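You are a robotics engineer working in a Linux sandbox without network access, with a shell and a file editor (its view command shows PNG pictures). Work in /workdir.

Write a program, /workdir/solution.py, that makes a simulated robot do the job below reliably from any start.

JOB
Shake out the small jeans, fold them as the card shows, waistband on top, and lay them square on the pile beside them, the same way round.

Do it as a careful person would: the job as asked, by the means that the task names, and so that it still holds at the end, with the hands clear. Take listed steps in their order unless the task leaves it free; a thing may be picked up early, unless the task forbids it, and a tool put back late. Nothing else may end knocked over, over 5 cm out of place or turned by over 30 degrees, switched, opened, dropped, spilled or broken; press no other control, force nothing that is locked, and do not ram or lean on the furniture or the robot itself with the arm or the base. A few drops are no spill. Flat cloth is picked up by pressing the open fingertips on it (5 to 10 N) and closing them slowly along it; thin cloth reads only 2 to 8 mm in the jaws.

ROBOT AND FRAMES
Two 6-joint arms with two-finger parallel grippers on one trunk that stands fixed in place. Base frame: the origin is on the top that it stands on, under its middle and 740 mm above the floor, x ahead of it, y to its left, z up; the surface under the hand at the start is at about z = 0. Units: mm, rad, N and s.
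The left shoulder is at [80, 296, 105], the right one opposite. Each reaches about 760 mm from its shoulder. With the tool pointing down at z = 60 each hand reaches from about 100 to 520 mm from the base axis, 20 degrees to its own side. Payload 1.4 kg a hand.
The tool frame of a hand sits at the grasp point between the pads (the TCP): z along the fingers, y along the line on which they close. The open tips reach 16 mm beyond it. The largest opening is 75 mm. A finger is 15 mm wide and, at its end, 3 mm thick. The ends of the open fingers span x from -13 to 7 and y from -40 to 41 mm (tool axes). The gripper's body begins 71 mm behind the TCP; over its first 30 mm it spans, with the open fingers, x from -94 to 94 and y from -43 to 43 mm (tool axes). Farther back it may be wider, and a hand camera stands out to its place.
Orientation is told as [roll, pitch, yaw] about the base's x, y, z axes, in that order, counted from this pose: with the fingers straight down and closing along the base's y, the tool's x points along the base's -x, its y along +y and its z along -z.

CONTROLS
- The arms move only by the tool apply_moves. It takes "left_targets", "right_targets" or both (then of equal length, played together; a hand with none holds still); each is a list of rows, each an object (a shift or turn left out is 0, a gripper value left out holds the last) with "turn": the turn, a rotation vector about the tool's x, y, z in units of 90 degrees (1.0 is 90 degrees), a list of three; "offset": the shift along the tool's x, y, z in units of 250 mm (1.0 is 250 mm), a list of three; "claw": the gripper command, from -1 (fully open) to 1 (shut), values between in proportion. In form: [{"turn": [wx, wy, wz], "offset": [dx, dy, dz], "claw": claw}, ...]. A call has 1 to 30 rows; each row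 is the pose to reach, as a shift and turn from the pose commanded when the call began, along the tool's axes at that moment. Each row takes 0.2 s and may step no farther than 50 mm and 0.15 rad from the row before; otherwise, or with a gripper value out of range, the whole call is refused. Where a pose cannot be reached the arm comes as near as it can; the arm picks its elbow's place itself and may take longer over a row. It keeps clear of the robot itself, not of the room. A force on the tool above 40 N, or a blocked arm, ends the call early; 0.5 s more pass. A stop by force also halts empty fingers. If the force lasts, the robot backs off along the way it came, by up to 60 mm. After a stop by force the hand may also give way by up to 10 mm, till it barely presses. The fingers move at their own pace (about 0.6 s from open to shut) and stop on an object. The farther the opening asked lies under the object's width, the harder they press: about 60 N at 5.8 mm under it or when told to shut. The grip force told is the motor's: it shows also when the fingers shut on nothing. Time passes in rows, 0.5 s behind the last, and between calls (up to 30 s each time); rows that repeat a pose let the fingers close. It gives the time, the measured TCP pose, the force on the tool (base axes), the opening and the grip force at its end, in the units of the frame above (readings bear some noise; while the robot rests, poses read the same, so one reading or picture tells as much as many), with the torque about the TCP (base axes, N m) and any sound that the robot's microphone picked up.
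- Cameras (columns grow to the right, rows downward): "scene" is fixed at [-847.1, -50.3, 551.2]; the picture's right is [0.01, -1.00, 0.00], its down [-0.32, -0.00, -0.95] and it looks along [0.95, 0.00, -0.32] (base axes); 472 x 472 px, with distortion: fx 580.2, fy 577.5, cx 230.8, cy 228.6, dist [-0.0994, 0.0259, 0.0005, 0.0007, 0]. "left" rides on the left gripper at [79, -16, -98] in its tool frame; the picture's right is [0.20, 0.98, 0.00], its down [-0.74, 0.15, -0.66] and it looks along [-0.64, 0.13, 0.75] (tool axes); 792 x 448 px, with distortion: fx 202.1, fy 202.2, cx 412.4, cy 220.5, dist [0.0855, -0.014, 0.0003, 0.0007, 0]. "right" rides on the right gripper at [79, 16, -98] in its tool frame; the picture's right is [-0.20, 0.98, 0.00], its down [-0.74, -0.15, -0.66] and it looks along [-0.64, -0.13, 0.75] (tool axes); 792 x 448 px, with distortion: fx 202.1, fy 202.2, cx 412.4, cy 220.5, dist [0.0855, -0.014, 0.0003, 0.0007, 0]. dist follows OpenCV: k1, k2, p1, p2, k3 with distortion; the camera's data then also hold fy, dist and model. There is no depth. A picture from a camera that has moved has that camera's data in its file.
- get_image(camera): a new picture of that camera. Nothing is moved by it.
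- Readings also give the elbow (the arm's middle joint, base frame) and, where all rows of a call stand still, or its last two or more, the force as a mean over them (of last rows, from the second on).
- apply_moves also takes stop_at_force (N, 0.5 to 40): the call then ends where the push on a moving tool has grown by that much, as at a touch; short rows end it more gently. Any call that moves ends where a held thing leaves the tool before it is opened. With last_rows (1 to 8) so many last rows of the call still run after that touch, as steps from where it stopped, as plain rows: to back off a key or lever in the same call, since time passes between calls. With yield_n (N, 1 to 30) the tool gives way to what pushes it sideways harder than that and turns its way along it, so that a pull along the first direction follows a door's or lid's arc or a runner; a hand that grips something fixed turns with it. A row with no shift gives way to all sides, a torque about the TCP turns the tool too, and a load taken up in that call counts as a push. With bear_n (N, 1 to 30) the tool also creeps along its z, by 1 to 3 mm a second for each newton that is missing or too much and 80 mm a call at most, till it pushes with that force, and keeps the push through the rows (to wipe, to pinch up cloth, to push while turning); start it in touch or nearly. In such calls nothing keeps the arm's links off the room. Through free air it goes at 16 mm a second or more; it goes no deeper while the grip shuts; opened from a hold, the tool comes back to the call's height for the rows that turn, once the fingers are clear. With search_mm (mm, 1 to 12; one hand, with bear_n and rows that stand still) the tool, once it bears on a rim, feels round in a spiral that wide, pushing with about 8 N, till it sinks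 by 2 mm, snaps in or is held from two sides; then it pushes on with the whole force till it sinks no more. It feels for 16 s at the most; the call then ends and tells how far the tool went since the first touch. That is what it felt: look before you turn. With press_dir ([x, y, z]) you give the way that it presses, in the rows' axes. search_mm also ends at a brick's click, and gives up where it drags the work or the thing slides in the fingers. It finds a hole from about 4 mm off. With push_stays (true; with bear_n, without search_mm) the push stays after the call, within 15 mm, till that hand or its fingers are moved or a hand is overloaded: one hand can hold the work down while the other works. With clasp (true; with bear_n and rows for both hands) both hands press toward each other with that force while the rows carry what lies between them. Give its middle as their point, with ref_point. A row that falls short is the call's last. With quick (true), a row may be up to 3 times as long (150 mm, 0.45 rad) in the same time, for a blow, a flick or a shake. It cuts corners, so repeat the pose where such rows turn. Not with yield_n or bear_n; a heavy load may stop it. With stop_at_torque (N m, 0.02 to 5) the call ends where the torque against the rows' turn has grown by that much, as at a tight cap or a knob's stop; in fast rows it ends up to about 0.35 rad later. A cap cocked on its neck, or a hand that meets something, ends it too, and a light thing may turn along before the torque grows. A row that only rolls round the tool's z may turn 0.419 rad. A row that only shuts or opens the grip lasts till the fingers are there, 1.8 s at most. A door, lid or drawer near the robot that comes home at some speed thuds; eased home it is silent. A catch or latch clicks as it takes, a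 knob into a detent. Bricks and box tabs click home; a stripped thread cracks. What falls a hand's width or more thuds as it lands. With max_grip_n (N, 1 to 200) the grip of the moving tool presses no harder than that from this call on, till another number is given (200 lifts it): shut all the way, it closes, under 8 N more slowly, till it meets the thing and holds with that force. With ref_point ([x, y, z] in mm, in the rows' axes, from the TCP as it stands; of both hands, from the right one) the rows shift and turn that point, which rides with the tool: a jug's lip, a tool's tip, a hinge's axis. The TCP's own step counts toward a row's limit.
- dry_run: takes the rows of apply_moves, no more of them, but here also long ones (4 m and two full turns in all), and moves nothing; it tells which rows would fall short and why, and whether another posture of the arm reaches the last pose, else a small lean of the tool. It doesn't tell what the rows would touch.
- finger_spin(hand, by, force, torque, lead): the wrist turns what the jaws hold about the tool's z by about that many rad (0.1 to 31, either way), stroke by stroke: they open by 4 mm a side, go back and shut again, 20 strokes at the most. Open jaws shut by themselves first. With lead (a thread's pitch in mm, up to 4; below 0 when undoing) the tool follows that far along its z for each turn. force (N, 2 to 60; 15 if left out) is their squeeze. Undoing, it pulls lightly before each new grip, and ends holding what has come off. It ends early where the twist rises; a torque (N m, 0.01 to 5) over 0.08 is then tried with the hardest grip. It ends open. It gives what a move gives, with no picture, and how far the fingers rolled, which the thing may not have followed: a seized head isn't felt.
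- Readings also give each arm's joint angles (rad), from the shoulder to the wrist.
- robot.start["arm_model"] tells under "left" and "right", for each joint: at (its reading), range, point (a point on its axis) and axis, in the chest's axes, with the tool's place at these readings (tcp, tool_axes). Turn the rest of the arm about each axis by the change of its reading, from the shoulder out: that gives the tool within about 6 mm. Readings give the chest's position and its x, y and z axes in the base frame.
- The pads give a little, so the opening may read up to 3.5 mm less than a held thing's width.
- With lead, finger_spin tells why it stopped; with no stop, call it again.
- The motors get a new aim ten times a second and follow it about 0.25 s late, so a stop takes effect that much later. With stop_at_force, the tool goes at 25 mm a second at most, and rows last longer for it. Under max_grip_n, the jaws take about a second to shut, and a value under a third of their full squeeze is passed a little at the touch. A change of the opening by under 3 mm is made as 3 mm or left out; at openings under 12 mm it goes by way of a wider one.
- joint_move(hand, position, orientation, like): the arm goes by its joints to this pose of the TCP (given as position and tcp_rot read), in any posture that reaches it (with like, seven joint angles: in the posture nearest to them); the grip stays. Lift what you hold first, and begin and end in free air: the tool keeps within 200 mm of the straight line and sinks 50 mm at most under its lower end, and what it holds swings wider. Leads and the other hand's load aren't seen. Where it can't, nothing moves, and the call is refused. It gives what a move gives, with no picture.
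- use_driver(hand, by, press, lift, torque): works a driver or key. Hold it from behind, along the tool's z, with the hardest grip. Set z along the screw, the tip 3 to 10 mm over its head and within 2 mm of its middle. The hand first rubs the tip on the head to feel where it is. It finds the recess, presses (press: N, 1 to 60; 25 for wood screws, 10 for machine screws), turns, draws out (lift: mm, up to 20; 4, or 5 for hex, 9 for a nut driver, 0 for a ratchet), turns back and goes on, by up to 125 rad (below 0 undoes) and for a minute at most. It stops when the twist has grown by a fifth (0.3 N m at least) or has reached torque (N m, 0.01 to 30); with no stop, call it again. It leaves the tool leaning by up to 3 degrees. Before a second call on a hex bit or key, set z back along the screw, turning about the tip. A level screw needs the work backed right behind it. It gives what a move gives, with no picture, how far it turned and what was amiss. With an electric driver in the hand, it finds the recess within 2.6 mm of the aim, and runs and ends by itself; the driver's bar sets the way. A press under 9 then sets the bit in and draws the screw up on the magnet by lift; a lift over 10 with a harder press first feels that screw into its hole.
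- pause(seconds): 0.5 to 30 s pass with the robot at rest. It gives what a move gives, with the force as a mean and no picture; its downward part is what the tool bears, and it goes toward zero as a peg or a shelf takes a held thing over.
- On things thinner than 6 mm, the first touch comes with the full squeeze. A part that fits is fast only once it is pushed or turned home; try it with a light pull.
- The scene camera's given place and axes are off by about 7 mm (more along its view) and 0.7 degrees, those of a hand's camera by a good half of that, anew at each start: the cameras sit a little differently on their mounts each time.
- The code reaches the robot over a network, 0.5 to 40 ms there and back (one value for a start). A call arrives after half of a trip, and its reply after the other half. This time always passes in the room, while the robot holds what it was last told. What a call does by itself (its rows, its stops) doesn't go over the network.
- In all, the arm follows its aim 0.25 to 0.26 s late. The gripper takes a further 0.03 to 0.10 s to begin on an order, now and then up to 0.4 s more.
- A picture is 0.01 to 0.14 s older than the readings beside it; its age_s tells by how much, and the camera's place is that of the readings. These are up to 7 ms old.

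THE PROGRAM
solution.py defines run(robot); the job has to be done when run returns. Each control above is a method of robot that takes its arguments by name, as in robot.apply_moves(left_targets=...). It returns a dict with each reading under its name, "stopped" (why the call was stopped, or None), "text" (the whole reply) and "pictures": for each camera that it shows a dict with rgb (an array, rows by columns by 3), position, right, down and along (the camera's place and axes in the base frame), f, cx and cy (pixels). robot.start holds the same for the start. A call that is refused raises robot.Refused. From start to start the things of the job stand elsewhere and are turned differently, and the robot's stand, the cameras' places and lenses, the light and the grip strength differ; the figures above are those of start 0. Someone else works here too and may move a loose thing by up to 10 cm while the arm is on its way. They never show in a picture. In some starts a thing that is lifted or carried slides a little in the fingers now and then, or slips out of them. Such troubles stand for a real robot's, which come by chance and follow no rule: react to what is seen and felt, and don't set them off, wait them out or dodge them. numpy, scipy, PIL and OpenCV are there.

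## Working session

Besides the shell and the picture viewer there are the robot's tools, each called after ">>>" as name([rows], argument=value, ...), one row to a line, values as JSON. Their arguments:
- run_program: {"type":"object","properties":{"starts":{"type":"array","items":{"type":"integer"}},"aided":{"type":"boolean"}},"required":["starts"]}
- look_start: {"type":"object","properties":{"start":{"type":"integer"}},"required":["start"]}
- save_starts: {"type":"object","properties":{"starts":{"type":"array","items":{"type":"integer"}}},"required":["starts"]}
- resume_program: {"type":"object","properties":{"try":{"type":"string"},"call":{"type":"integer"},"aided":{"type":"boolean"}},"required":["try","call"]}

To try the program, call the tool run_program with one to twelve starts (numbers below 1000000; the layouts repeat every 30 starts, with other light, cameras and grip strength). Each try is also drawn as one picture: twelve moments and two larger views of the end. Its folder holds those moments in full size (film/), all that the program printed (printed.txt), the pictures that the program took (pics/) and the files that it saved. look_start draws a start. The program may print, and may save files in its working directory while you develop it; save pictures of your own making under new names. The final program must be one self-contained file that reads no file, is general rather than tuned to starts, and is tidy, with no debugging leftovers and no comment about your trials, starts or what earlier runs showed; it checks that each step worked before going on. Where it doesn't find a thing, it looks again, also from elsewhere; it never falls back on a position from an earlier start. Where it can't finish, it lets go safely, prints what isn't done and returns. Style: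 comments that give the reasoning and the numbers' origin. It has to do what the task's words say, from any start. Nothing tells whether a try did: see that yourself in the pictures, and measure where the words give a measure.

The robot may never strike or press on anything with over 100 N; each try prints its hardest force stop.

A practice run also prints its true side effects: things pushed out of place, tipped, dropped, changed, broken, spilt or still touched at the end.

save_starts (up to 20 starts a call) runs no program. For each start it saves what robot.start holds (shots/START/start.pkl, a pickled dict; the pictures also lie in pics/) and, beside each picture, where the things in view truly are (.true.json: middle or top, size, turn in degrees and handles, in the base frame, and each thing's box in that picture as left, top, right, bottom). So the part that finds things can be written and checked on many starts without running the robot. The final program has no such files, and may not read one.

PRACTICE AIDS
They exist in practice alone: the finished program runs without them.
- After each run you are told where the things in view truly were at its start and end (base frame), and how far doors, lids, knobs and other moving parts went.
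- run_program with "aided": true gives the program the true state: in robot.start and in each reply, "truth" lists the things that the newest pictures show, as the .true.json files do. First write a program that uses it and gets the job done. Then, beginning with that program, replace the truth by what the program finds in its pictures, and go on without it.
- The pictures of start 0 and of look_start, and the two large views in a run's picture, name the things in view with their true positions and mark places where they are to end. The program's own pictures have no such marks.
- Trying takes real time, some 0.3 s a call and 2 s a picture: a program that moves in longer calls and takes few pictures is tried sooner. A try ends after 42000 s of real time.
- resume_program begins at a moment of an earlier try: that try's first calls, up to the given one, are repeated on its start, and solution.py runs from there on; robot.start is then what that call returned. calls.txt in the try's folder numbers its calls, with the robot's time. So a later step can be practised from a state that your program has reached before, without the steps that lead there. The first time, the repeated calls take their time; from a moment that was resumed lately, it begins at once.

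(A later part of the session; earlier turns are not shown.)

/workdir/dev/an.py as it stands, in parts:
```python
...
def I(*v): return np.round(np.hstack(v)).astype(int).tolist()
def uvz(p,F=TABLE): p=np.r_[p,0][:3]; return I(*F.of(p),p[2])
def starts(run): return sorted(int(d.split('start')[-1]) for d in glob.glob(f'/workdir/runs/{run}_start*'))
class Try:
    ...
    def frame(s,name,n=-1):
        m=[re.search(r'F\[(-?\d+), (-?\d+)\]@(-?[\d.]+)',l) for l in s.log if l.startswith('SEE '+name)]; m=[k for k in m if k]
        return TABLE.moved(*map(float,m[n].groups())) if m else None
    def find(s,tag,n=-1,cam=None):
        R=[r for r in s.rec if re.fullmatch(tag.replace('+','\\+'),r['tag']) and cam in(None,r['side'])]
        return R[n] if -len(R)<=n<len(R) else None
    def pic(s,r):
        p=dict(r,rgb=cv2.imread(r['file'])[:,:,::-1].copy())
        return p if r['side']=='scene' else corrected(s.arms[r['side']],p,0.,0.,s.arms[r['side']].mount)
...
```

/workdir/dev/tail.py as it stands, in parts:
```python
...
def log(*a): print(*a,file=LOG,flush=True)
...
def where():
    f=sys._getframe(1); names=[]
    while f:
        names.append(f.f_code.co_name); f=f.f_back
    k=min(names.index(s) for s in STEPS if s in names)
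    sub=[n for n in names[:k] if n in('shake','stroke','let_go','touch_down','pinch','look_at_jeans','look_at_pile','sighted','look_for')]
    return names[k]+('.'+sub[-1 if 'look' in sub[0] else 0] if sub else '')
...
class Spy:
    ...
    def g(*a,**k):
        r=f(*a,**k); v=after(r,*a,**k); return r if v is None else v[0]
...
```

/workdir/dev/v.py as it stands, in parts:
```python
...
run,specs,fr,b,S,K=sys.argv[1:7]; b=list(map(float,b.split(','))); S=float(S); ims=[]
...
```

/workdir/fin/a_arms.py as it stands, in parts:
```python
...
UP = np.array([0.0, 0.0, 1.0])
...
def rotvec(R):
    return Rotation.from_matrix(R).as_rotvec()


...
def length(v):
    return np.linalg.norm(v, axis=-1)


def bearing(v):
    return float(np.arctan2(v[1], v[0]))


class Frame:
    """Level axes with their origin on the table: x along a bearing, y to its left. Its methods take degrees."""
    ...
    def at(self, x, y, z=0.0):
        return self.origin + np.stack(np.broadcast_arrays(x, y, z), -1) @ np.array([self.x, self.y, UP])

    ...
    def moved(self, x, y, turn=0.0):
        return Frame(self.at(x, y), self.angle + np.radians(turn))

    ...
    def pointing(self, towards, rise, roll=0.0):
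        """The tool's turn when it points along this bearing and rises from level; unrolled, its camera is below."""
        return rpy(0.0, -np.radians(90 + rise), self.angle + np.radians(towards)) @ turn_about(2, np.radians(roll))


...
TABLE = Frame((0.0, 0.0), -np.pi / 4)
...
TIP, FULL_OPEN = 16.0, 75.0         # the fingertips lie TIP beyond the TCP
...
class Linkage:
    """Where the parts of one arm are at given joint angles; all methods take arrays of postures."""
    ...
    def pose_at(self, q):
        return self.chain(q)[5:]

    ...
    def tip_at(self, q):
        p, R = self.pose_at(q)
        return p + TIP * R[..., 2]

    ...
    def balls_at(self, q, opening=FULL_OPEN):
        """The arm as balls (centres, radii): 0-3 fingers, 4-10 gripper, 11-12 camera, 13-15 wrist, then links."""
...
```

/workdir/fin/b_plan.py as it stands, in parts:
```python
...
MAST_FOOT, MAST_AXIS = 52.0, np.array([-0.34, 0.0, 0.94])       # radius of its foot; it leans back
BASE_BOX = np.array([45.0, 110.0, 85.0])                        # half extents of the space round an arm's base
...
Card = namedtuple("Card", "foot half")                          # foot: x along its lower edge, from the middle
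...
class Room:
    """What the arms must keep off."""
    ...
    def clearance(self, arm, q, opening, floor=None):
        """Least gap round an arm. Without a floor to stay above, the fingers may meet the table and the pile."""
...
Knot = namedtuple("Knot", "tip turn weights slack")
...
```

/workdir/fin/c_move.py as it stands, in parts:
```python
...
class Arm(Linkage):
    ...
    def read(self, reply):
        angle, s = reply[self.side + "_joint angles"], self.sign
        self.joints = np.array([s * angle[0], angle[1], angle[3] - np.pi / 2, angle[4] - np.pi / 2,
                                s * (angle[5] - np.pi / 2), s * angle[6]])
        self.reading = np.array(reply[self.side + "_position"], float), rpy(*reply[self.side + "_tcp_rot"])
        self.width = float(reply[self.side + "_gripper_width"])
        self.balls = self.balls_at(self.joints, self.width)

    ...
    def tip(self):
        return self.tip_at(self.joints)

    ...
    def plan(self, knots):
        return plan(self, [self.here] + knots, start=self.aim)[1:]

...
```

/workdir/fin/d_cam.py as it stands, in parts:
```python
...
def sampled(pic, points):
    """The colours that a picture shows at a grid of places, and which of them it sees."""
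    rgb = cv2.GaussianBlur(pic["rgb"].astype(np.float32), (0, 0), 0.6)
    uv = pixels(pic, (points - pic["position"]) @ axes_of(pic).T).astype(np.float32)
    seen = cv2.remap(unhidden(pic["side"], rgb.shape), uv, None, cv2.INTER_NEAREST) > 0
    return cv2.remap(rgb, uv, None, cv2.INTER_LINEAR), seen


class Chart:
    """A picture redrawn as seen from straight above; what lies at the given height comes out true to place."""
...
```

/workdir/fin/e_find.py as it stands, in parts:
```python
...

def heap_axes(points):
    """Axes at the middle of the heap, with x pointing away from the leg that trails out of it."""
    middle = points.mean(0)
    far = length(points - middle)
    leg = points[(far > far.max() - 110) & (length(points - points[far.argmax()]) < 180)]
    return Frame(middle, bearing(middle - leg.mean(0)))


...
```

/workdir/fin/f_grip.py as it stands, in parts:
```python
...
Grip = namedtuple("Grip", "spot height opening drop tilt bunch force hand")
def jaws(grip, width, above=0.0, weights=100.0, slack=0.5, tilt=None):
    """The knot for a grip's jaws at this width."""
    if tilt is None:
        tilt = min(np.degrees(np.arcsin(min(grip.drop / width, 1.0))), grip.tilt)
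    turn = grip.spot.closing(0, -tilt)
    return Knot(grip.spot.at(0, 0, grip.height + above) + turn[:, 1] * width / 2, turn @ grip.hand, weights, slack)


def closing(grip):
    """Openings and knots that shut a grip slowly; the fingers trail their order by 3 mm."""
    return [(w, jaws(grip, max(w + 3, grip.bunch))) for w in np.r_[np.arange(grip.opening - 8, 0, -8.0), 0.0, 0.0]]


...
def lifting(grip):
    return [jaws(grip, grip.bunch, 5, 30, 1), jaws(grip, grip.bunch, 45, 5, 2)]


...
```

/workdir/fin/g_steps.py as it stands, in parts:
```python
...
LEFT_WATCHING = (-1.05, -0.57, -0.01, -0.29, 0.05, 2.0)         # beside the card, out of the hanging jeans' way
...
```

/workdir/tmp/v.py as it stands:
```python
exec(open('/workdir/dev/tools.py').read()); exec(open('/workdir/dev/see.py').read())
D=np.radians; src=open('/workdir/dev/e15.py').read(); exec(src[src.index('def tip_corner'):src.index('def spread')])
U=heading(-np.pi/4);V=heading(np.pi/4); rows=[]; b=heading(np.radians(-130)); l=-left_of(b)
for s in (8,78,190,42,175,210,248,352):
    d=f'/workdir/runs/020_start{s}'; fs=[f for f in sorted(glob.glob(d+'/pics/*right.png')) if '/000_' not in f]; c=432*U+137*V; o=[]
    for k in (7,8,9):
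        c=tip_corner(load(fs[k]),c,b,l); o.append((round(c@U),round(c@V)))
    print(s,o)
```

```bash
cd /workdir; cat dev/air.py; cat dev/fake.py dev/fakesee.py; cat dev/an.py dev/v.py
```

```text
RISE=D(25); SLOPE=D(50)
def H3(az): return at_height(heading(az),0)
def hand_free(rig,side):
    b,r=rig.balls(side); return b[4:],r[4:]
def top_grip(r,az,slope=SLOPE):
    """the band's direction, its edge's normal, and the left tool's turn"""
    b=H3(az)*np.cos(slope)-UP*np.sin(slope); e=H3(az)*np.sin(slope)+UP*np.cos(slope); return b,e,pointing(az+np.pi,slope-np.pi/2)
def ridge(rig,g,n,H1,az1,lean=D(35)):
    out=near(bearing(-n),az1); C=lambda k,dip:pointing(out+(az1-out)*k,D(-dip)); ax=(4,2,2); mid=lambda k:g+(H1[:2]-g)*k
    q,i=glide(rig,'right',[(at_height(g,6),C(0,90),30,1),(at_height(g,45),C(0,90),20,1),(at_height(g,90),C(0,85),(4,1,1),4),(at_height(g,170),C(.1,78),ax,4),
        (at_height(mid(.4),H1[2]),C(.45,62),ax,8),(H1,C(1,60),10,2)],start=None,grip=turn_about(1,lean),tag='ridge',others=arm_balls('left',PARK_LEFT))
    b,e,R=top_grip(H1,az1)
    ql,_=glide(rig,'left',[(H1+52*b+110*e,R,3,5)],start=None,opening=75.,others=arm_balls('right',q[-1],10.),tag='ready'); rig.go('left',ql[0])
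    w=pinch(rig,'right',q,70.); rig.follow({'right':q},35)
    return w
def take_band(rig,az,s=52.,deep=6.,aided=True):
    snaps(rig); r=rig.tip('right'); t=jeans_truth(rig); c=np.array(t['own_corners'][2:]); m=c.mean(0); slope=SLOPE
    if m[2]>100:
        d=m-t['neck']; log('BOOK apart',np.linalg.norm(c[0]-c[1]).round(),'az',np.degrees(bearing(m-r)-az).round(),'slope',np.degrees(np.arctan2(-d[2],np.hypot(*d[:2]))).round(),'corners',[np.round([(k-r)@a for a in top_grip(r,az)[:2]]).tolist() for k in list(c)+[np.array(t['neck'])]])
        if aided: az=az+np.clip(wrap(bearing(m-r)-az),-.6,.6)
    b,e,R=top_grip(r,az,slope); g=r+s*b-deep*e
    q,i=glide(rig,'left',[(g+60*e,R,5,2),(g,R,10,1)],30,opening=75.,others=hand_free(rig,'right'),tag='band')
    rig.follow({'left':q[:1]}); off=settle(rig,'left'); snaps(rig,'left')
    rig.follow({'left':q+off},30)
    rig.play({'left':[(rig.aim['left'],0.)]}); log('HELD left',rig.width('left')); snaps(rig,'left','right')
    p,Rr=fk('right',rig.aim['right']); tip=tip_of('right',rig.aim['right'])
    q,i=glide(rig,'right',[(tip-30*Rr[:,2],Rr,1,3),(tip-40*H3(az)+50*UP+70*H3(az-np.pi/2),pointing(az-.4,D(-25)),.2,8),(np.array([290,-270,430.]),pointing(D(10),0),.3,20)],others=hand_free(rig,'left'),tag='back')
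    rig.play({'right':[(rig.aim['right'],40.)]}); rig.follow({'right':q})
    return az
def hoist(rig,az1,H2,az2):
    l=tip_of('left',rig.aim['left']); R0=fk('left',rig.aim['left'])[1]; top=lambda rise:pointing(az2-np.pi/2,D(rise),np.pi/2)
    q,i=glide(rig,'left',[(l+30*UP,R0,1,5),(at_height((l+H2)/2,430),top(-35),(2,.2,.2),10),(H2,top(20),(20,.5,.5),2)],tag='hoist')
    rig.follow({'left':q}); shake(rig,'left',n=3); settle(rig,'left')
def sweep(rig,az,down=205.,deep=0.):
    l=rig.tip('left'); Rl=fk('left',rig.joints('left'))[1]; h=H3(az); l=l+10*unit(Rl[:,2]*[1,1,0]); R=pointing(az,0)
    q,i=glide(rig,'right',[(l-110*h-100*UP+110*H3(az-np.pi/2),pointing(az-.5),.2,6),(l-108*h-90*UP,R,(1,10,1),2),(l-10*h-90*UP,R,(3,10,3),2),(l+deep*h-(down-40)*UP,pointing(az,RISE/2),5,2),(l+deep*h-down*UP,pointing(az,RISE),20,1)],opening=60.,others=hand_free(rig,'left'),tag='sweep')
    rig.opening['right']=75.; rig.follow({'right':q[:i[1]+1]}); off=settle(rig,'right'); snaps(rig)
    rig.follow({'right':q[i[1]:i[2]+1]+off},35); snaps(rig,'right'); rig.play({'right':[(rig.aim['right'],32.)]})
    rig.follow({'right':q[i[2]:]+off},30); snaps(rig)
    rig.play({'right':[(rig.aim['right'],0.)]}); log('HELD right',rig.width('right')); snaps(rig,'right')
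def drape(rig,az):
    h=H3(az); s=H3(az+np.pi/2); r=tip_of('right',rig.aim['right']); l=tip_of('left',rig.aim['left'])
    rad=(l-r)[2]; along=(l-r)@h; lift=480-r[2]; A=np.linspace(0,1,5)
    qr,_=glide(rig,'right',[(r+lift*a*UP,pointing(az,RISE),5,2) for a in A],500,tag='rise',others=arm_balls('left',PARK_LEFT))
    K=[(r+lift*a*UP+along*h+(rad-25*a)*(np.cos(a*D(80))*UP+np.sin(a*D(80))*s),pointing(az-np.pi/2,D(20),np.pi/2),(3,.3,.3),4) for a in A]
    K+=[(K[-1][0]+50*s+30*UP,K[-1][1],.3,10)]
    ql,_=glide(rig,'left',K,500,others=(np.zeros((1,3)),np.ones(1)),tag='drape')
    rig.follow({'right':qr,'left':ql[:5]},40); snaps(rig)
    rig.play({'left':[(rig.aim['left'],50.)]+[ql[-1]]}); snaps(rig)
def lay(rig,w=0.,hem=-15.):
    m,v=rig.room.pile[:2]; u=-left_of(v); az=bearing(u); T=lambda t,z,s=0:at_height(m+v*t+u*(w+s),z); C=lambda roll,dip=0:pointing(az,D(-dip),D(roll))
    r=tip_of('right',rig.aim['right']); arc=lambda a:(T(105-205*np.sin(D(a)),88+205*np.cos(D(a))),C(a,20*a/85),(10,5,5),1.5)
    K=[(r+10*UP,fk('right',rig.aim['right'])[1]@turn_about(1,RISE),(4,.2,.2),5),(np.array([330,-290,500.]),pointing(D(15)),(4,.1,.1),20),(T(hem-10,465),C(0),(10,5,5),2),(T(hem+5,420),C(0),(10,5,5),2),
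       (T(115,300),C(0),(10,5,5),2),arc(25),arc(55),arc(86)]
    K+=[(K[-1][0]-at_height(u*105,-25),K[-1][1],(5,2,2),2),(K[-1][0]-at_height(u*125,-110),K[-1][1],.3,5)]
    q,i=glide(rig,'right',K,grip=turn_about(1,RISE),tag='lay')
    rig.follow({'right':q[:i[2]+1]},40)
    rig.go('left',watch(rig,'left',(490,-480,230),np.array([300,-110,430.])),opening=14.)
    off=settle(rig,'right'); snaps(rig)
    rig.follow({'right':q[i[2]:i[4]+1]+off},25); snaps(rig)
    fade=np.linspace(1,.4,i[7]-i[4]+1)[:,None]
    rig.follow({'right':q[i[4]:i[7]+1]+off*fade},25); snaps(rig); log('end err',(rig.tip('right')-tip_of('right',q[i[7]])).round(1))
    rig.play({'right':[(rig.aim['right'],22.)]}); rig.follow({'right':q[i[7]:]+off*.3},25); snaps(rig,'left')
def air(rig,g,n,az1=D(45),az2=D(42),H1=(255,-120,280.),H2=(228,-42,635.)):
    SHOWN[:]=SIDES
    ridge(rig,g,n,np.array(H1),az1); az=take_band(rig,az1); hoist(rig,az,np.array(H2),az2)
    sweep(rig,az2); drape(rig,az2); lay(rig); look(rig,'pile'); snaps(rig,'scene')
# kinematic stand-in for the robot: checks that the program runs, no cloth
import sys,os,pickle,json,runpy,time,numpy as np
st=int(sys.argv[1]); d=f'/workdir/tmp/fake_start{st}'; os.makedirs(d,exist_ok=True); os.chdir(d)
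G={'__name__':'solution'}; src=open('/workdir/solution.py').read().split('# ====')
exec(compile(src[0],'/workdir/solution.py','exec'),G); exec(open('/workdir/dev/fakesee.py').read(),G); exec(compile('\n'*src[0].count('\n')+'#'+src[1],'/workdir/solution.py','exec'),G)
OLD=runpy.run_path('/workdir/dev/base_v1.py')
class Fake:
    class Refused(Exception): pass
    def __init__(s):
        s.start=pickle.load(open(f'/workdir/shots/{st%30}/start.pkl','rb')); T={}
        for c in('scene','left','right'):
            for t in json.load(open(f'/workdir/shots/{st%30}/pics/000_{c}.true.json'))['things']: T[t['name'],t['centre'][2]]=t
        s.start['truth']=list(T.values()); s.s=dict(s.start)
    def apply_moves(s,quick=False,**k):
        s.s=dict(s.s); txt=''
        for side in('left','right'):
            rows=k.get(side+'_targets')
            if not rows: continue
            p0=np.array(s.s[side+'_position']); R0=G['rpy'](*s.s[side+'_tcp_rot'])
            pp,RR=p0,R0; assert len(rows)<=30
            for i,r in enumerate(rows):
                p=p0+R0@np.array(r['offset'])*250; R=R0@G['rotmat'](np.array(r['turn'])*np.pi/2); q,m=OLD['ik'](side,p,R)
                if m<-0.02: txt+=f' reach {side} {i} {m:.2f}'
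                k3=3 if quick else 1
                assert np.linalg.norm(p-pp)<=50*k3 and np.linalg.norm(G['rotvec'](RR.T@R))<=.15*k3,(i,np.linalg.norm(p-pp),np.linalg.norm(G['rotvec'](RR.T@R)))
                pp,RR=p,R
            g=1 if side=='right' else -1
            s.s[side+'_position']=p; s.s[side+'_tcp_rot']=G['Rotation'].from_matrix(R@G['TOOL_DOWN']).as_euler('xyz')
            s.s[side+'_joint angles']=[g*q[0],q[1],0,q[2]+np.pi/2,q[3]+np.pi/2,g*q[4]+np.pi/2,g*q[5]]; s.s[side+'_gripper_width']=max(G['fake_width'](),round(37.5*(1-r['claw'])))
            n=len(rows)
        s.s['t']=round(s.s['t']+n*.2+.5,1); s.s['text']=txt; return s.s
    def get_image(s,camera): return {'pictures':{camera:s.start['pictures'][camera]},'truth':s.start['truth']}
    def pause(s,seconds): return s.s
G['run'](Fake())
def _T(arm,name): return [t for t in arm.robot.start['truth'] if t['name']==name][-1]
def calibrate(arm,pics,known=()): return pics
def find_card(pics): c=_T(ARMS['right'],'jeans folding card'); return Card(Frame(c['centre'],np.radians(c['yaw'])).moved(0,-96.5),230.)
def _heap():
    t=_T(ARMS['right'],'small jeans'); a0,b0=np.array([241.,-387]),np.array([279.,-27]); a,b=np.array(t['own_corners'][0][:2]),np.array(t['neck'][:2])
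    return Frame(b,bearing(b-a)).at(*Frame(b0,bearing(b0-a0)).of(np.load('/workdir/tmp/heap0.npy')))
def cloth_in(room,pics): return [np.array([_T(ARMS['right'],'folded small jeans')['centre']]),_heap()]
def patches(room,denim):
    if 'legs' in STATE: return [STATE['legs'].at(*np.meshgrid(np.arange(0,420,2),np.arange(0,175,2))).reshape(-1,3)]
    return [_heap()]
def pile_top(*a): return 69.
def find_pile(room,pic,near,top): return Pile(Frame(_T(ARMS['right'],'folded small jeans')['centre'],np.pi/4),236,184,69)
def changed(*a): return 0.
def find_corner(points,guess,*a): return guess
def free_corner(*a): return work_axes(a[0]).at(508,46)
def find_legs(room,pic,lane): STATE['legs']=lane.moved(-415,-90,-5); return STATE['legs'],140.
def find_band(*a): return STATE['legs'].moved(192,78)
def fake_width(): return 14 if 'legs' in STATE else 7 if 'join' in where() else 3
import sys,os,glob,pickle,re
for f in sorted(glob.glob('/workdir/fin/*.py')): exec(open(f).read())
np.set_printoptions(precision=1,suppress=True,linewidth=200)
def I(*v): return np.round(np.hstack(v)).astype(int).tolist()
def uvz(p,F=TABLE): p=np.r_[p,0][:3]; return I(*F.of(p),p[2])
def starts(run): return sorted(int(d.split('start')[-1]) for d in glob.glob(f'/workdir/runs/{run}_start*'))
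class Try:
    def __init__(s,run,st):
        s.d=f'/workdir/runs/{run}_start{st}'; s.st=st; s.rec,cal=pickle.load(open(s.d+'/rec.pkl','rb')); s.arms={}
        for k,v in cal.items(): a=s.arms[k]=Linkage(k); a.bias,a.shift,a.mount=v
        fs={c:sorted(glob.glob(f'{s.d}/pics/*_{c}.png'))[1:] for c in('left','right','scene')}
        for r in s.rec: r['file']=fs[r['side']].pop(0) if fs[r['side']] else None
        s.log=open(s.d+'/log.txt').read().split('\n'); s.room=Room()
        c=s.frame('find_card'); s.room.card=Card(c,230.) if c else s.room.card
        L=int(st)%30; s.pile=Frame([459,-445.] if L==0 else [529,-516.] if L in(8,12,20) else [494,-481.],np.pi/4); s.room.pile=Pile(s.pile,236,184,69)
    def frame(s,name,n=-1):
        m=[re.search(r'F\[(-?\d+), (-?\d+)\]@(-?[\d.]+)',l) for l in s.log if l.startswith('SEE '+name)]; m=[k for k in m if k]
        return TABLE.moved(*map(float,m[n].groups())) if m else None
    def find(s,tag,n=-1,cam=None):
        R=[r for r in s.rec if re.fullmatch(tag.replace('+','\\+'),r['tag']) and cam in(None,r['side'])]
        return R[n] if -len(R)<=n<len(R) else None
    def pic(s,r):
        p=dict(r,rgb=cv2.imread(r['file'])[:,:,::-1].copy())
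        return p if r['side']=='scene' else corrected(s.arms[r['side']],p,0.,0.,s.arms[r['side']].mount)
def project(p,P): return pixels(p,(P-p['position'])@axes_of(p).T).astype(np.float32)
COL=[(0,255,0),(255,255,0),(0,0,255),(255,0,255),(0,255,255)]
def marks(r): t=r['truth']; return [np.array(k) for k in t['own_corners']+[t['neck']]] if t else []
def view(p,F,xs,ys,z,S=1.,g=1.3,mark=True):
    a,b=np.meshgrid(np.arange(*xs,1/S),np.arange(ys[1],ys[0],-1/S)); im=cv2.convertScaleAbs(cv2.remap(p['rgb'][:,:,::-1],project(p,F.at(a,b,z)),None,cv2.INTER_CUBIC),alpha=g)
    for k,c in zip(marks(p) if mark else [],COL): x,y=F.of(k); cv2.circle(im,(int((x-xs[0])*S),int((ys[1]-y)*S)),2,c,-1)
    return im
def zoom(p,at,wh=(300,300),S=1.,g=1.3):
    d=at-p['position']; d/=length(d); x=np.cross(d,UP); x/=length(x); y=np.cross(d,x)
    a,b=np.meshgrid(np.arange(-wh[0]/2,wh[0]/2,1/S),np.arange(-wh[1]/2,wh[1]/2,1/S)); return cv2.convertScaleAbs(cv2.remap(p['rgb'][:,:,::-1],project(p,at+a[...,None]*x+b[...,None]*y),None,cv2.INTER_CUBIC),alpha=g)
def sheet(ims,k,name='a'):
    for im,t in ims: cv2.putText(im,str(t),(3,13),0,.45,(0,0,255),1)
    ims=[i for i,_ in ims]; ims+=[ims[0]*0]*(-len(ims)%k); cv2.imwrite(f'/workdir/tmp/{name}.png',np.vstack([np.hstack(ims[i:i+k]) for i in range(0,len(ims),k)]))
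# v.py RUN "tag:n:cam,..." FRAME x0,x1,y0,y1,z S K [starts]   FRAME: T table, P pile, or a finder's name; Z = zoom at u,v,z,w,h
exec(open('/workdir/dev/an.py').read())
run,specs,fr,b,S,K=sys.argv[1:7]; b=list(map(float,b.split(','))); S=float(S); ims=[]
for st in sys.argv[7:] or starts(run):
    T=Try(run,st)
    for spec in specs.split(','):
        tag,n,cam=(spec.split(':')+[None])[:3]; r=T.find(tag,int(n),cam); F=TABLE if fr in 'TZ' else T.pile.moved(0,0,-90) if fr=='P' else T.frame(fr)
        if r is None or F is None: continue
        im=zoom(T.pic(r),TABLE.at(*b[:3]),b[3:],S) if fr=='Z' else view(T.pic(r),F,b[:2],b[2:4],b[4],S,mark=not os.environ.get('NOMARK'))
        if fr=='P': cv2.rectangle(im,I((-92-b[0])*S,(b[3]-118)*S),I((92-b[0])*S,(b[3]+118)*S),(0,255,255),1)
        ims.append((im,f'{st} {n}'))
sheet(ims,int(K),os.environ.get('O','a'))
```

```bash
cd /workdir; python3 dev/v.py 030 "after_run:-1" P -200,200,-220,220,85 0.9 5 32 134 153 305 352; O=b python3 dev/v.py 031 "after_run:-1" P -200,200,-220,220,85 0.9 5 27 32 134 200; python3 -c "
import cv2,numpy as np
a=cv2.imread('tmp/a.png');b=cv2.imread('tmp/b.png');cv2.imwrite('tmp/c.png',np.vstack([a,b]))"; grep END runs/03[01]_start*/log.txt | cut -c1-900 | head -3
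```

```text
runs/030_start134/log.txt:END {'name': 'small jeans', 'centre': [485.0, -479.0, 93.0], 'corners': [[334.0, -489.0, 80.0], [459.0, -626.0, 101.0], [607.0, -460.0, 89.0], [518.0, -343.0, 86.0]], 'top_z': 135.0, 'own_corners': [[425.0, -465.0, 82.0], [437.0, -487.0, 79.0], [545.0, -390.0, 115.0], [520.0, -381.0, 111.0]], 'lies_open': 0.24, 'neck': [603.0, -462.0, 100.0]}
runs/030_start134/log.txt:END {'name': 'small jeans', 'centre': [483.0, -479.0, 92.0], 'corners': [[334.0, -490.0, 77.0], [453.0, -630.0, 106.0], [607.0, -461.0, 91.0], [518.0, -342.0, 82.0]], 'top_z': 120.0, 'own_corners': [[425.0, -465.0, 82.0], [437.0, -487.0, 79.0], [525.0, -387.0, 108.0], [513.0, -377.0, 101.0]], 'lies_open': 0.25, 'neck': [599.0, -456.0, 104.0]}
runs/030_start153/log.txt:END {'name': 'small jeans', 'centre': [500.0, -493.0, 95.0], 'corners': [[516.0, -365.0, 88.0], [360.0, -522.0, 97.0], [472.0, -631.0, 96.0], [618.0, -467.0, 90.0]], 'top_z': 143.0, 'own_corners': [[429.0, -494.0, 79.0], [462.0, -537.0, 78.0], [547.0, -401.0, 116.0], [543.0, -385.0, 114.0]], 'lies_open': 0.21, 'neck': [610.0, -481.0, 108.0]}
```

View /workdir/tmp/c.png

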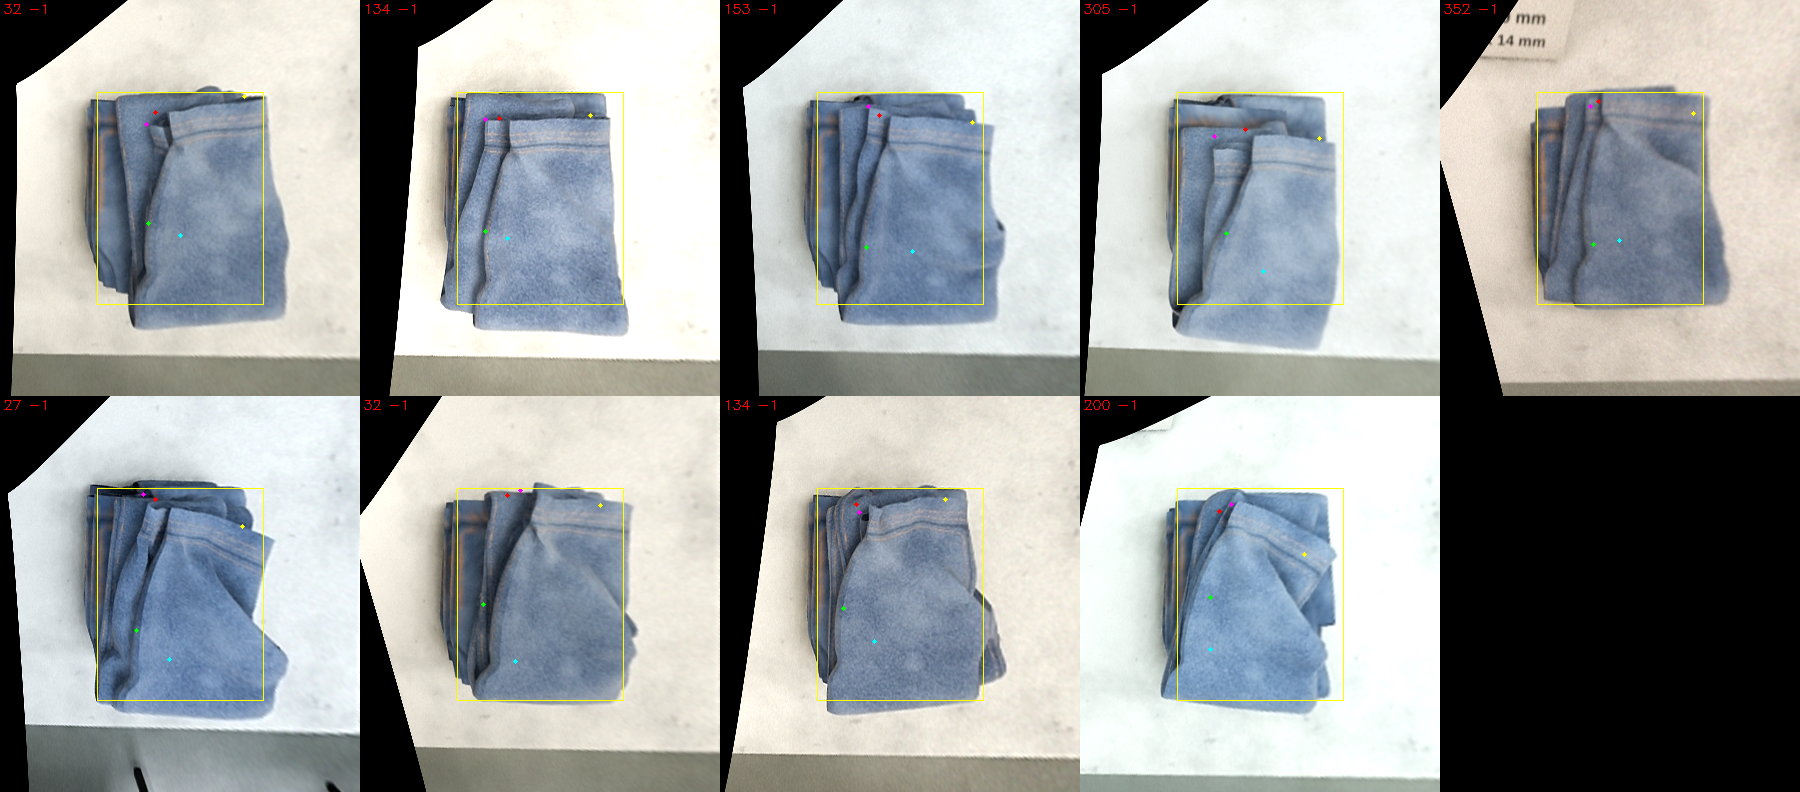

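```bash
cd /workdir; cat > dev/y1.py <<'E'
exec(open('/workdir/dev/an.py').read())
for st in (352,27,134):
    T=Try('031',st); out=[]
    for r in T.rec:
        if r['side']!='right' or not r['file'] or 'shut' in r['tag']: continue
        p=T.pic(r); rgb,seen=sampled(p,Chart.POINTS+9*UP); s2=seen&(length((Chart.POINTS-p['position'])[...,:2])<2*p['position'][2])
        blue,light=np.log((rgb[...,2]+8)/(rgb[...,0]+8)),rgb.sum(-1)
        a=np.median(blue[s2&(light>=np.percentile(light[s2],70))]); m=s2&(light>=.8*np.percentile(light[s2],98))
        out.append('%s %d/%d %d/%d'%(r['tag'][:4],100*a,100*np.median(blue[m]),np.percentile(light[s2],80),np.median(light[m])))
    print(st,' | '.join(out))
T=Try('031',105); print([l for l in T.log if 'peel' in l][-4:]); print(open(T.d+'/calls.txt').read()[-600:])
E
python3 dev/y1.py; cat dev/w7.py
```

```text
352 surv -10/-11 543/529 | surv -10/-11 536/523 | surv -11/-12 554/545 | surv -11/-12 505/496 | peel -11/-12 527/518 | peel -11/-12 485/468 | take -12/-12 482/476 | take -11/-12 500/485 | join -12/-12 493/484 | join -12/-12 534/526 | lay_ -11/-11 527/513 | lay_ -12/-12 487/479 | lay_ 10/9 327/340 | lay_ -11/-12 527/519 | lay_ 10/11 342/341 | lay_ -12/-12 505/496 | lay_ 10/11 325/330
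27 surv 4/4 533/521 | surv 4/4 544/533 | surv 4/4 549/542 | surv 4/4 570/563 | peel 4/4 509/496 | peel 4/4 509/490 | take 3/3 549/541 | take 4/4 528/512 | join 4/4 525/516 | join 4/4 517/509 | lay_ 4/4 551/541 | lay_ 4/4 517/506 | lay_ 34/4 354/527 | afte 4/4 555/547
134 surv -7/-7 606/590 | surv -7/-7 566/551 | surv -7/-8 554/548 | surv -7/-8 591/581 | peel -7/-8 567/557 | peel -7/-8 581/558 | take -8/-9 521/514 | take -7/-8 604/587 | join -7/-8 566/558 | join -7/-8 546/532 | lay_ -7/-7 536/527 | lay_ -7/-8 551/537 | lay_ -8/-9 363/477 | lay_ -7/-8 543/523 | lay_ -8/-9 352/440 | afte -7/-7 532/522
['PIC 10 peel.pinch+shut right tip [295, 159, 6] w 5.1 [[395, -120, 9], [303, 131, 7], [287, 129, 6], [169, 125, 2], [218, 195, 3]] top 77.0', "  move peel r 18 t 54.5 cpu 0.0 wall 312 tip [82, -127, 95] err [3, 12, 9] F [1, 1, 1] w 4.8  right hand out of reach, approached as far as the arm can: row 18 (row 18: the arm would meet the robot's body; short by 11.0 mm and 0.035 rad)", '    take_corner(right, peel(right, survey(left, right)))', '  File "solution.py", line 979, in peel']
1.5 s apply_moves
2 5.4 s apply_moves
3 5.4 s get_image
4 7.3 s apply_moves
5 7.4 s get_image
6 10.5 s apply_moves
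7 10.5 s get_image
8 13.2 s apply_moves
9 13.3 s get_image
10 17.3 s apply_moves
11 20.1 s apply_moves
12 20.1 s get_image
13 21.4 s apply_moves
14 21.4 s get_image
15 24.4 s apply_moves
16 24.4 s get_image
17 28.5 s apply_moves
18 28.5 s get_image
19 36.8 s apply_moves
20 40.0 s apply_moves
21 40.0 s get_image
22 44.4 s apply_moves
23 44.4 s get_image
24 45.6 s apply_moves
25 46.5 s apply_moves
26 47.7 s apply_moves
27 50.4 s apply_moves
28 50.4 s get_image
29 54.5 s apply_moves

exec(open('/workdir/dev/an.py').read())
run=sys.argv[1]; ims=[]
for st in sys.argv[2:] or starts(run):
    T=Try(run,st); o=T.find('join_corners+shut',-2)
    if not o: continue
    R=T.arms['right'].pose_at(o['joints'])[1]; F=Frame(o['tip']-R[:,1]*o['width']/2,bearing(R[:,1])); m=marks(o)
    print(st,'spreads',len([r for r in T.rec if r['tag']=='spread']),'az',I(np.degrees(F.angle-TABLE.angle)),'band',I(np.degrees(bearing(m[3]-m[4])-F.angle)),'pin',uvz(F.origin),'z',I(o['tip'][2]),'A',[uvz(marks(T.find(t,n))[3],F) for t,n in (('spread',-1),('join_corners.sighted',-2),('join_corners.sighted',-1),('join_corners+shut',-2))],'seen',[uvz(TABLE.at(*eval(l[14:])),F) for l in T.log if l.startswith('SEE outermost')][-3:],'N',uvz(m[4],F),'shut tip',uvz(T.find('join_corners+shut',-1)['tip'],F))
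    for tag,n in (('join_corners.sighted',-1),('join_corners+shut',-2),('join_corners+shut',-1)):
        r=T.find(tag,n); im=view(T.pic(r),F,(-45,70),(-40,70),7,2.); cv2.drawMarker(im,(90,140),(0,255,0),0,9); ims.append((im,f'{st} {r["width"]}'))
sheet(ims,6,'b')
```

```bash
cd /workdir; cat > dev/y2.py <<'E'
exec(open('/workdir/dev/an.py').read())
class A(Linkage):
    pass
for run,st in [('031',s) for s in starts('031')]:
    T=Try(run,st); arm=T.arms['right']; L=T.arms['left']; arm.room=T.room; arm.other=L; L.balls=L.balls_at(np.array(LEFT_WATCHING),14)
    axes=T.frame('heap_axes'); r=T.find('peel.pinch+shut')
    ends = [axes.moved(25, 10, 110 + off).at(255, 0) for off in sorted(range(-60, 61, 3), key=abs)]
    over, end = axes.at(42, 18), max(ends, key=lambda place: min(length(place - arm.base), 178))
    swing = np.clip(np.degrees(bearing(end - arm.base) - bearing(over - arm.base)), -70, 70)
    back = [Knot(place + z * UP, axes.closing(k * swing), (0.6, 0.1, 0.2), slack) for place, z, k, slack in ((over, 300, 0, 10), ((over + end) / 2, 220, 0.5, 15), (end, 85, 1, 10), (end, 150, 1, 15))]
    way=plan(arm,[Knot(r['tip'],r['turn'],5,2)]+back,r['joints']); q=way[-2][-1]
    b,rad=arm.balls_at(q,12.); on=40*UP+np.maximum(b@MAST_AXIS-40,0)[...,None]*MAST_AXIS; g=length(b-on)-np.where(b[:,2]<90+rad,52,28)-rad; k=g.argmin()
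    print(st,uvz(arm.tip_at(q)),'gap',I(T.room.clearance(arm,q,12.)),'mast',I(g[k]),k,I(b[k]),'base',I((length(np.maximum(abs(b[:13]-arm.base)-BASE_BOX,0))-rad[:13]).min()),I(np.degrees(q)))
E
python3 dev/y2.py
```

```text
27 [70, -159, 86] gap [24] mast [24] 14 [-18, -70, 262] base [57] [109, -19, 39, -24, -15, 39]
32 [65, -153, 86] gap [20] mast [20] 14 [-16, -64, 261] base [60] [105, -17, 37, -18, -11, 45]
83 [76, -148, 85] gap [24] mast [24] 14 [-7, -62, 260] base [51] [107, -15, 35, -23, -11, 37]
105 [79, -138, 86] gap [24] mast [24] 14 [0, -54, 258] base [50] [106, -13, 33, -24, -11, 38]
134 [74, -139, 85] gap [23] mast [23] 14 [-3, -56, 259] base [53] [104, -15, 35, -19, -10, 47]
153 [78, -116, 85] gap [24] mast [24] 14 [12, -33, 259] base [58] [99, -11, 32, -19, -14, 16]
200 [432, -206, 85] gap [47] mast [214] 25 [60, -300, 40] base [63] [-53, -8, 28, -18, 10, 13]
210 [77, -146, 86] gap [24] mast [24] 14 [-3, -58, 259] base [52] [103, -15, 35, -19, -14, 21]
261 [76, -147, 86] gap [24] mast [24] 14 [-4, -59, 258] base [52] [103, -16, 36, -18, -14, 32]
282 [73, -139, 86] gap [24] mast [24] 14 [2, -52, 258] base [54] [104, -16, 36, -22, -17, 30]
305 [71, -134, 86] gap [23] mast [23] 14 [6, -45, 257] base [57] [106, -16, 35, -25, -21, 29]
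352 [71, -129, 85] gap [24] mast [24] 14 [10, -39, 256] base [59] [99, -10, 32, -21, -12, 20]
```

```bash
cd /workdir; python3 - <<'E'
s=open('dev/y2.py').read()
s=s.replace("way=plan(arm,[Knot(r['tip'],r['turn'],5,2)]+back,r['joints']); q=way[-2][-1]","""tip=Frame(TABLE.at(*eval([l for l in T.log if l.startswith('SEE outermost')][0][14:])),axes.angle); grip=Grip(tip.moved(-40, 53), 6, FULL_OPEN, 0, 0, FULL_OPEN, 7, np.eye(3))
    down = [jaws(grip, grip.opening, *how) for how in ((85, (4, 1, 1), 4), (40, 20, 1), (0, 60, 1))]
    way = plan(arm, down + lifting(grip) + back); q=way[-2][-1]""")
open('dev/y2.py','w').write(s)
E
python3 dev/y2.py; grep "plan peel" runs/031_start105/log.txt; ls runs/026*; head -c 1500 dev/e20.py
```

```text
27 [70, -159, 86] gap [24] mast [24] 14 [-18, -70, 262] base [57] [109, -19, 39, -24, -15, 38]
32 [65, -153, 85] gap [24] mast [24] 14 [-11, -65, 260] base [59] [104, -18, 38, -19, -12, 45]
83 [76, -148, 85] gap [24] mast [24] 14 [-7, -62, 259] base [51] [107, -15, 35, -23, -11, 37]
105 [79, -138, 86] gap [24] mast [24] 14 [0, -54, 258] base [50] [106, -13, 33, -24, -11, 38]
134 [74, -139, 85] gap [25] mast [25] 14 [0, -56, 258] base [53] [104, -15, 35, -19, -11, 47]
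153 [78, -116, 85] gap [24] mast [24] 14 [11, -34, 259] base [58] [99, -11, 32, -19, -14, 16]
200 [432, -206, 85] gap [47] mast [214] 25 [60, -300, 40] base [63] [-53, -8, 28, -18, 10, 13]
210 [77, -146, 86] gap [24] mast [24] 14 [-3, -58, 259] base [52] [103, -15, 35, -19, -14, 21]
261 [76, -147, 86] gap [24] mast [24] 14 [-3, -59, 258] base [52] [102, -16, 36, -18, -14, 31]
282 [73, -139, 86] gap [24] mast [24] 14 [2, -52, 258] base [54] [104, -16, 36, -22, -17, 30]
305 [71, -134, 86] gap [23] mast [23] 14 [6, -45, 257] base [57] [106, -16, 35, -25, -21, 29]
352 [71, -129, 85] gap [24] mast [24] 14 [10, -39, 256] base [59] [99, -10, 32, -21, -12, 20]
  plan peel.pinch gap [7] tip [0, 0, 0, 0, 0, 0, 0, 1, 1] turn ['3/3/4', '0/0/1', '1/0/1', '1/1/1', '1/1/1', '16/29/33', '9/17/19', '8/11/13', '2/17/17']
runs/026_start38:
calls.txt
dry.pkl
film
film.png
log.txt
pics
printed.txt
solution.py

runs/026_start68:
calls.txt
dry.pkl
film
film.png
log.txt
pics
printed.txt
solution.py

runs/026_start8:
calls.txt
dry.pkl
film
film.png
log.txt
pics
printed.txt
solution.py

runs/026_start98:
calls.txt
dry.pkl
film
film.png
log.txt
pics
printed.txt
solution.py

@guarded
def run(robot):
    import re
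    rig=Rig(robot); rng=np.random.default_rng(variant()); out=[]; p0,R0=rig.sent['right']; t0=time.time()
    while len(out)<70 and time.time()-t0<60:
        az=rng.uniform(-1.6,1.7); z=rng.choice([-10,10,60,150,300]); w=np.array([rng.uniform(-1.3,.3),rng.uniform(-.6,.6),rng.choice([rng.uniform(-.6,.6),rng.uniform(-1.9,1.9)])])
        q=reach('right',np.array([BASE['right']+at_height(heading(az)*r,z) for r in np.linspace(340,110,30)]),np.tile(w,(30,1)))
        ok=np.cumprod(((q>Q_LOW)&(q<Q_HIGH)).all(1)).astype(bool); q=q[ok]
        if len(q)<14: continue
        op=rng.choice([5.,75.])
        rows=[{"offset":(R0.T@(p-p0)/250).tolist(),"turn":(rotvec(R0.T@R)/(np.pi/2)).tolist(),"claw":1-2*op/75} for a in q for p,R in [as_read('right',a)]]
        try: text=robot.dry_run(right_targets=rows)['text']
        except robot.Refused as e: text='REFUSED '+str(e)
        out.append((q,op,text))
    pickle.dump(out,open('dry.pkl','wb'))
```

```bash
cd /workdir; cat > dev/y3.py <<'E'
exec(open('/workdir/dev/an.py').read())
room=Room(); room.card=Card(TABLE.moved(280,185),230.)
R,L=Linkage('right'),Linkage('left'); R.room=L.room=room; R.other=L; L.other=R
far=(np.full((26,3),2000.),np.ones(26))
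def err(a,q,k): return I(length(a.tip_at(q)-k.tip),np.degrees(length(rotvec(a.pose_at(q)[1].T@k.turn))))
for P in ((80,140,290),(130,130,290),(100,110,320),(150,150,280)):
  for aL in (110,125,140):
    F=TABLE.moved(P[0],P[1],aL); z=P[2]; L.balls=R.balls=far
    kr=[Knot(F.at(0,0,z),F.pointing(50,-15),3,2),Knot(F.at(0,0,z),F.pointing(0,0),3,2),Knot(F.at(33,0,z-20),F.pointing(0,15),3,2)]
    kl=[Knot(F.at(40,0,z+60),F.pointing(180,-40),3,2),Knot(F.at(25,0,z-22),F.pointing(180,-50),3,2),Knot(F.at(56,0,z-25),F.pointing(180,-50),3,2)]
    qr=[w[-1] for w in plan(R,kr)]; ql=[w[-1] for w in plan(L,kl)]
    g=[]
    for a,b in ((0,0),(0,1),(2,2)):
        (br,rr),(bl,rl)=R.balls_at(qr[a],10),L.balls_at(ql[b],75); d=length(br[:,None]-bl)-rr[:,None]-rl; g.append(I(d[:2,:2].min(),d[2:,2:].min(),d[4:,4:].min()))
    print(P,aL,[err(R,q,k) for q,k in zip(qr,kr)],[err(L,q,k) for q,k in zip(ql,kl)],g,I(np.degrees(qr[0])),I(np.degrees(ql[1])))
E
python3 dev/y3.py
```

```text
(80, 140, 290) 110 [[0, 17], [0, 12], [0, 14]] [[0, 17], [0, 6], [0, 10]] [[67, 99, 124], [34, 45, 54], [32, 63, 87]] [55, -30, 35, -83, -43, -11] [-47, -14, -5, -5, 38, 58]
(80, 140, 290) 125 [[0, 18], [0, 11], [0, 14]] [[0, 7], [0, 3], [0, 2]] [[74, 96, 122], [33, 40, 48], [32, 60, 81]] [46, -21, 34, -92, -69, -11] [-51, -15, -5, -7, 32, 42]
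(80, 140, 290) 140 [[0, 27], [0, 8], [0, 15]] [[0, 4], [0, 2], [0, 2]] [[73, 99, 124], [34, 46, 54], [32, 59, 78]] [45, -18, 30, -87, -74, -17] [-58, -20, -1, -14, 19, 21]
(130, 130, 290) 110 [[0, 18], [0, 12], [0, 15]] [[0, 13], [0, 4], [0, 7]] [[70, 98, 124], [34, 44, 54], [32, 63, 86]] [40, -33, 37, -81, -58, -13] [-49, -3, -14, -6, 38, 57]
(130, 130, 290) 125 [[0, 22], [0, 8], [0, 13]] [[0, 4], [0, 3], [0, 2]] [[73, 97, 121], [34, 43, 50], [32, 60, 80]] [36, -26, 34, -83, -74, -17] [-52, -5, -13, -9, 31, 42]
(130, 130, 290) 140 [[0, 34], [0, 4], [0, 14]] [[0, 3], [0, 2], [0, 2]] [[73, 101, 125], [36, 51, 60], [32, 60, 80]] [36, -24, 29, -71, -74, -27] [-58, -11, -7, -18, 18, 22]
(100, 110, 320) 110 [[0, 18], [0, 13], [0, 15]] [[0, 16], [0, 8], [0, 9]] [[69, 99, 126], [34, 47, 59], [32, 64, 91]] [51, -36, 30, -71, -46, -12] [-53, -9, -15, -7, 36, 50]
(100, 110, 320) 125 [[0, 19], [0, 11], [0, 14]] [[0, 7], [0, 2], [0, 2]] [[73, 97, 124], [33, 41, 51], [32, 60, 83]] [41, -28, 31, -85, -74, -10] [-58, -9, -17, -7, 27, 34]
(100, 110, 320) 140 [[0, 30], [0, 6], [0, 14]] [[0, 4], [0, 2], [0, 2]] [[72, 100, 127], [35, 48, 58], [32, 59, 78]] [41, -26, 28, -76, -74, -18] [-66, -12, -15, -11, 13, 15]
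(150, 150, 280) 110 [[0, 18], [0, 11], [0, 14]] [[0, 14], [0, 5], [0, 12]] [[69, 99, 126], [34, 44, 51], [30, 57, 75]] [35, -28, 38, -87, -64, -13] [-46, 1, -16, -6, 35, 59]
(150, 150, 280) 125 [[0, 25], [0, 8], [0, 14]] [[0, 4], [0, 3], [0, 2]] [[73, 99, 123], [34, 45, 54], [32, 59, 78]] [32, -23, 35, -88, -74, -16] [-47, -1, -14, -9, 33, 47]
(150, 150, 280) 140 [[0, 34], [0, 8], [0, 20]] [[0, 3], [0, 2], [0, 2]] [[73, 99, 118], [36, 50, 55], [32, 58, 73]] [33, -16, 20, -54, -74, -42] [-52, -9, -6, -19, 22, 27]
```

```bash
cd /workdir; python3 dev/w7.py 031 | cut -c1-260
```

```text
27 spreads 1 az [94] band [-11] pin [512, 58, 0] z [5] A [[-7, 10, 5], [-1, 2, 6], [15, -8, 4], [20, -15, 3]] seen [[-8, 1, 0], [8, -3, 0], [23, -16, 0]] N [-90, 7, 14] shut tip [17, 0, 8]
32 spreads 1 az [102] band [-9] pin [480, 42, 0] z [3] A [[-3, -7, 15], [4, -12, 15], [13, -17, 15], [26, -25, 5]] seen [[-12, -19, 0], [13, -16, 0], [22, -13, 0]] N [-81, -7, 19] shut tip [19, 0, 3]
83 spreads 1 az [98] band [-17] pin [493, 43, 0] z [5] A [[-2, 8, 11], [0, 1, 9], [11, -6, 10], [17, -21, 9]] seen [[-16, 0, 0], [14, -6, 0], [18, -14, 0]] N [-85, 11, 32] shut tip [18, 0, 4]
134 spreads 1 az [88] band [-8] pin [530, 45, 0] z [5] A [[-13, 20, 10], [-8, 4, 10], [13, -10, 10], [24, -15, 4]] seen [[-17, 23, 0], [5, 0, 0], [23, -15, 0]] N [-82, 0, 15] shut tip [18, -1, 8]
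153 spreads 1 az [91] band [-7] pin [522, 50, 0] z [5] A [[-11, 11, 8], [-5, 2, 9], [13, -6, 7], [25, -13, 4]] seen [[-13, 3, 0], [7, -2, 0], [19, -14, 0]] N [-87, 0, 14] shut tip [17, 0, 8]
200 spreads 1 az [96] band [-20] pin [499, 44, 0] z [2] A [[-1, -5, 7], [7, -12, 7], [12, -14, 7], [13, -16, 2]] seen [[-6, -16, 0], [19, -19, 0], [23, -15, 0]] N [-93, 23, 15] shut tip [17, 1, 4]
210 spreads 1 az [94] band [-10] pin [464, 48, 0] z [2] A [[-3, 9, 7], [-2, 0, 9], [12, -11, 9], [28, -19, 4]] seen [[-6, 4, 0], [6, -4, 0], [20, -15, 0]] N [-87, 2, 13] shut tip [18, -1, 5]
261 spreads 1 az [97] band [-22] pin [498, 48, 0] z [4] A [[-3, 12, 10], [1, -4, 9], [7, -20, 10], [7, -29, 9]] seen [[-11, 1, 0], [13, -10, 0], [23, -14, 0]] N [-92, 10, 30] shut tip [19, -1, 4]
282 spreads 1 az [94] band [-16] pin [506, 38, 0] z [3] A [[4, 2, 11], [5, -11, 11], [12, -19, 12], [16, -23, 8]] seen [[0, 8, 0], [15, -14, 0], [22, -15, 0]] N [-88, 6, 26] shut tip [19, -1, 6]
305 spreads 1 az [92] band [-6] pin [520, 60, 0] z [1] A [[-10, 5, 4], [-3, -2, 4], [16, -12, 4], [29, -18, 4]] seen [[-4, 18, 0], [4, -2, 0], [21, -15, 0]] N [-90, -5, 5] shut tip [19, 0, 2]
352 spreads 1 az [93] band [-11] pin [515, 53, 0] z [5] A [[-7, 12, 9], [-5, 1, 9], [6, -12, 10], [27, -24, 6]] seen [[-9, 18, 0], [4, -5, 0], [15, -11, 0]] N [-85, -2, 18] shut tip [15, 1, 6]
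```

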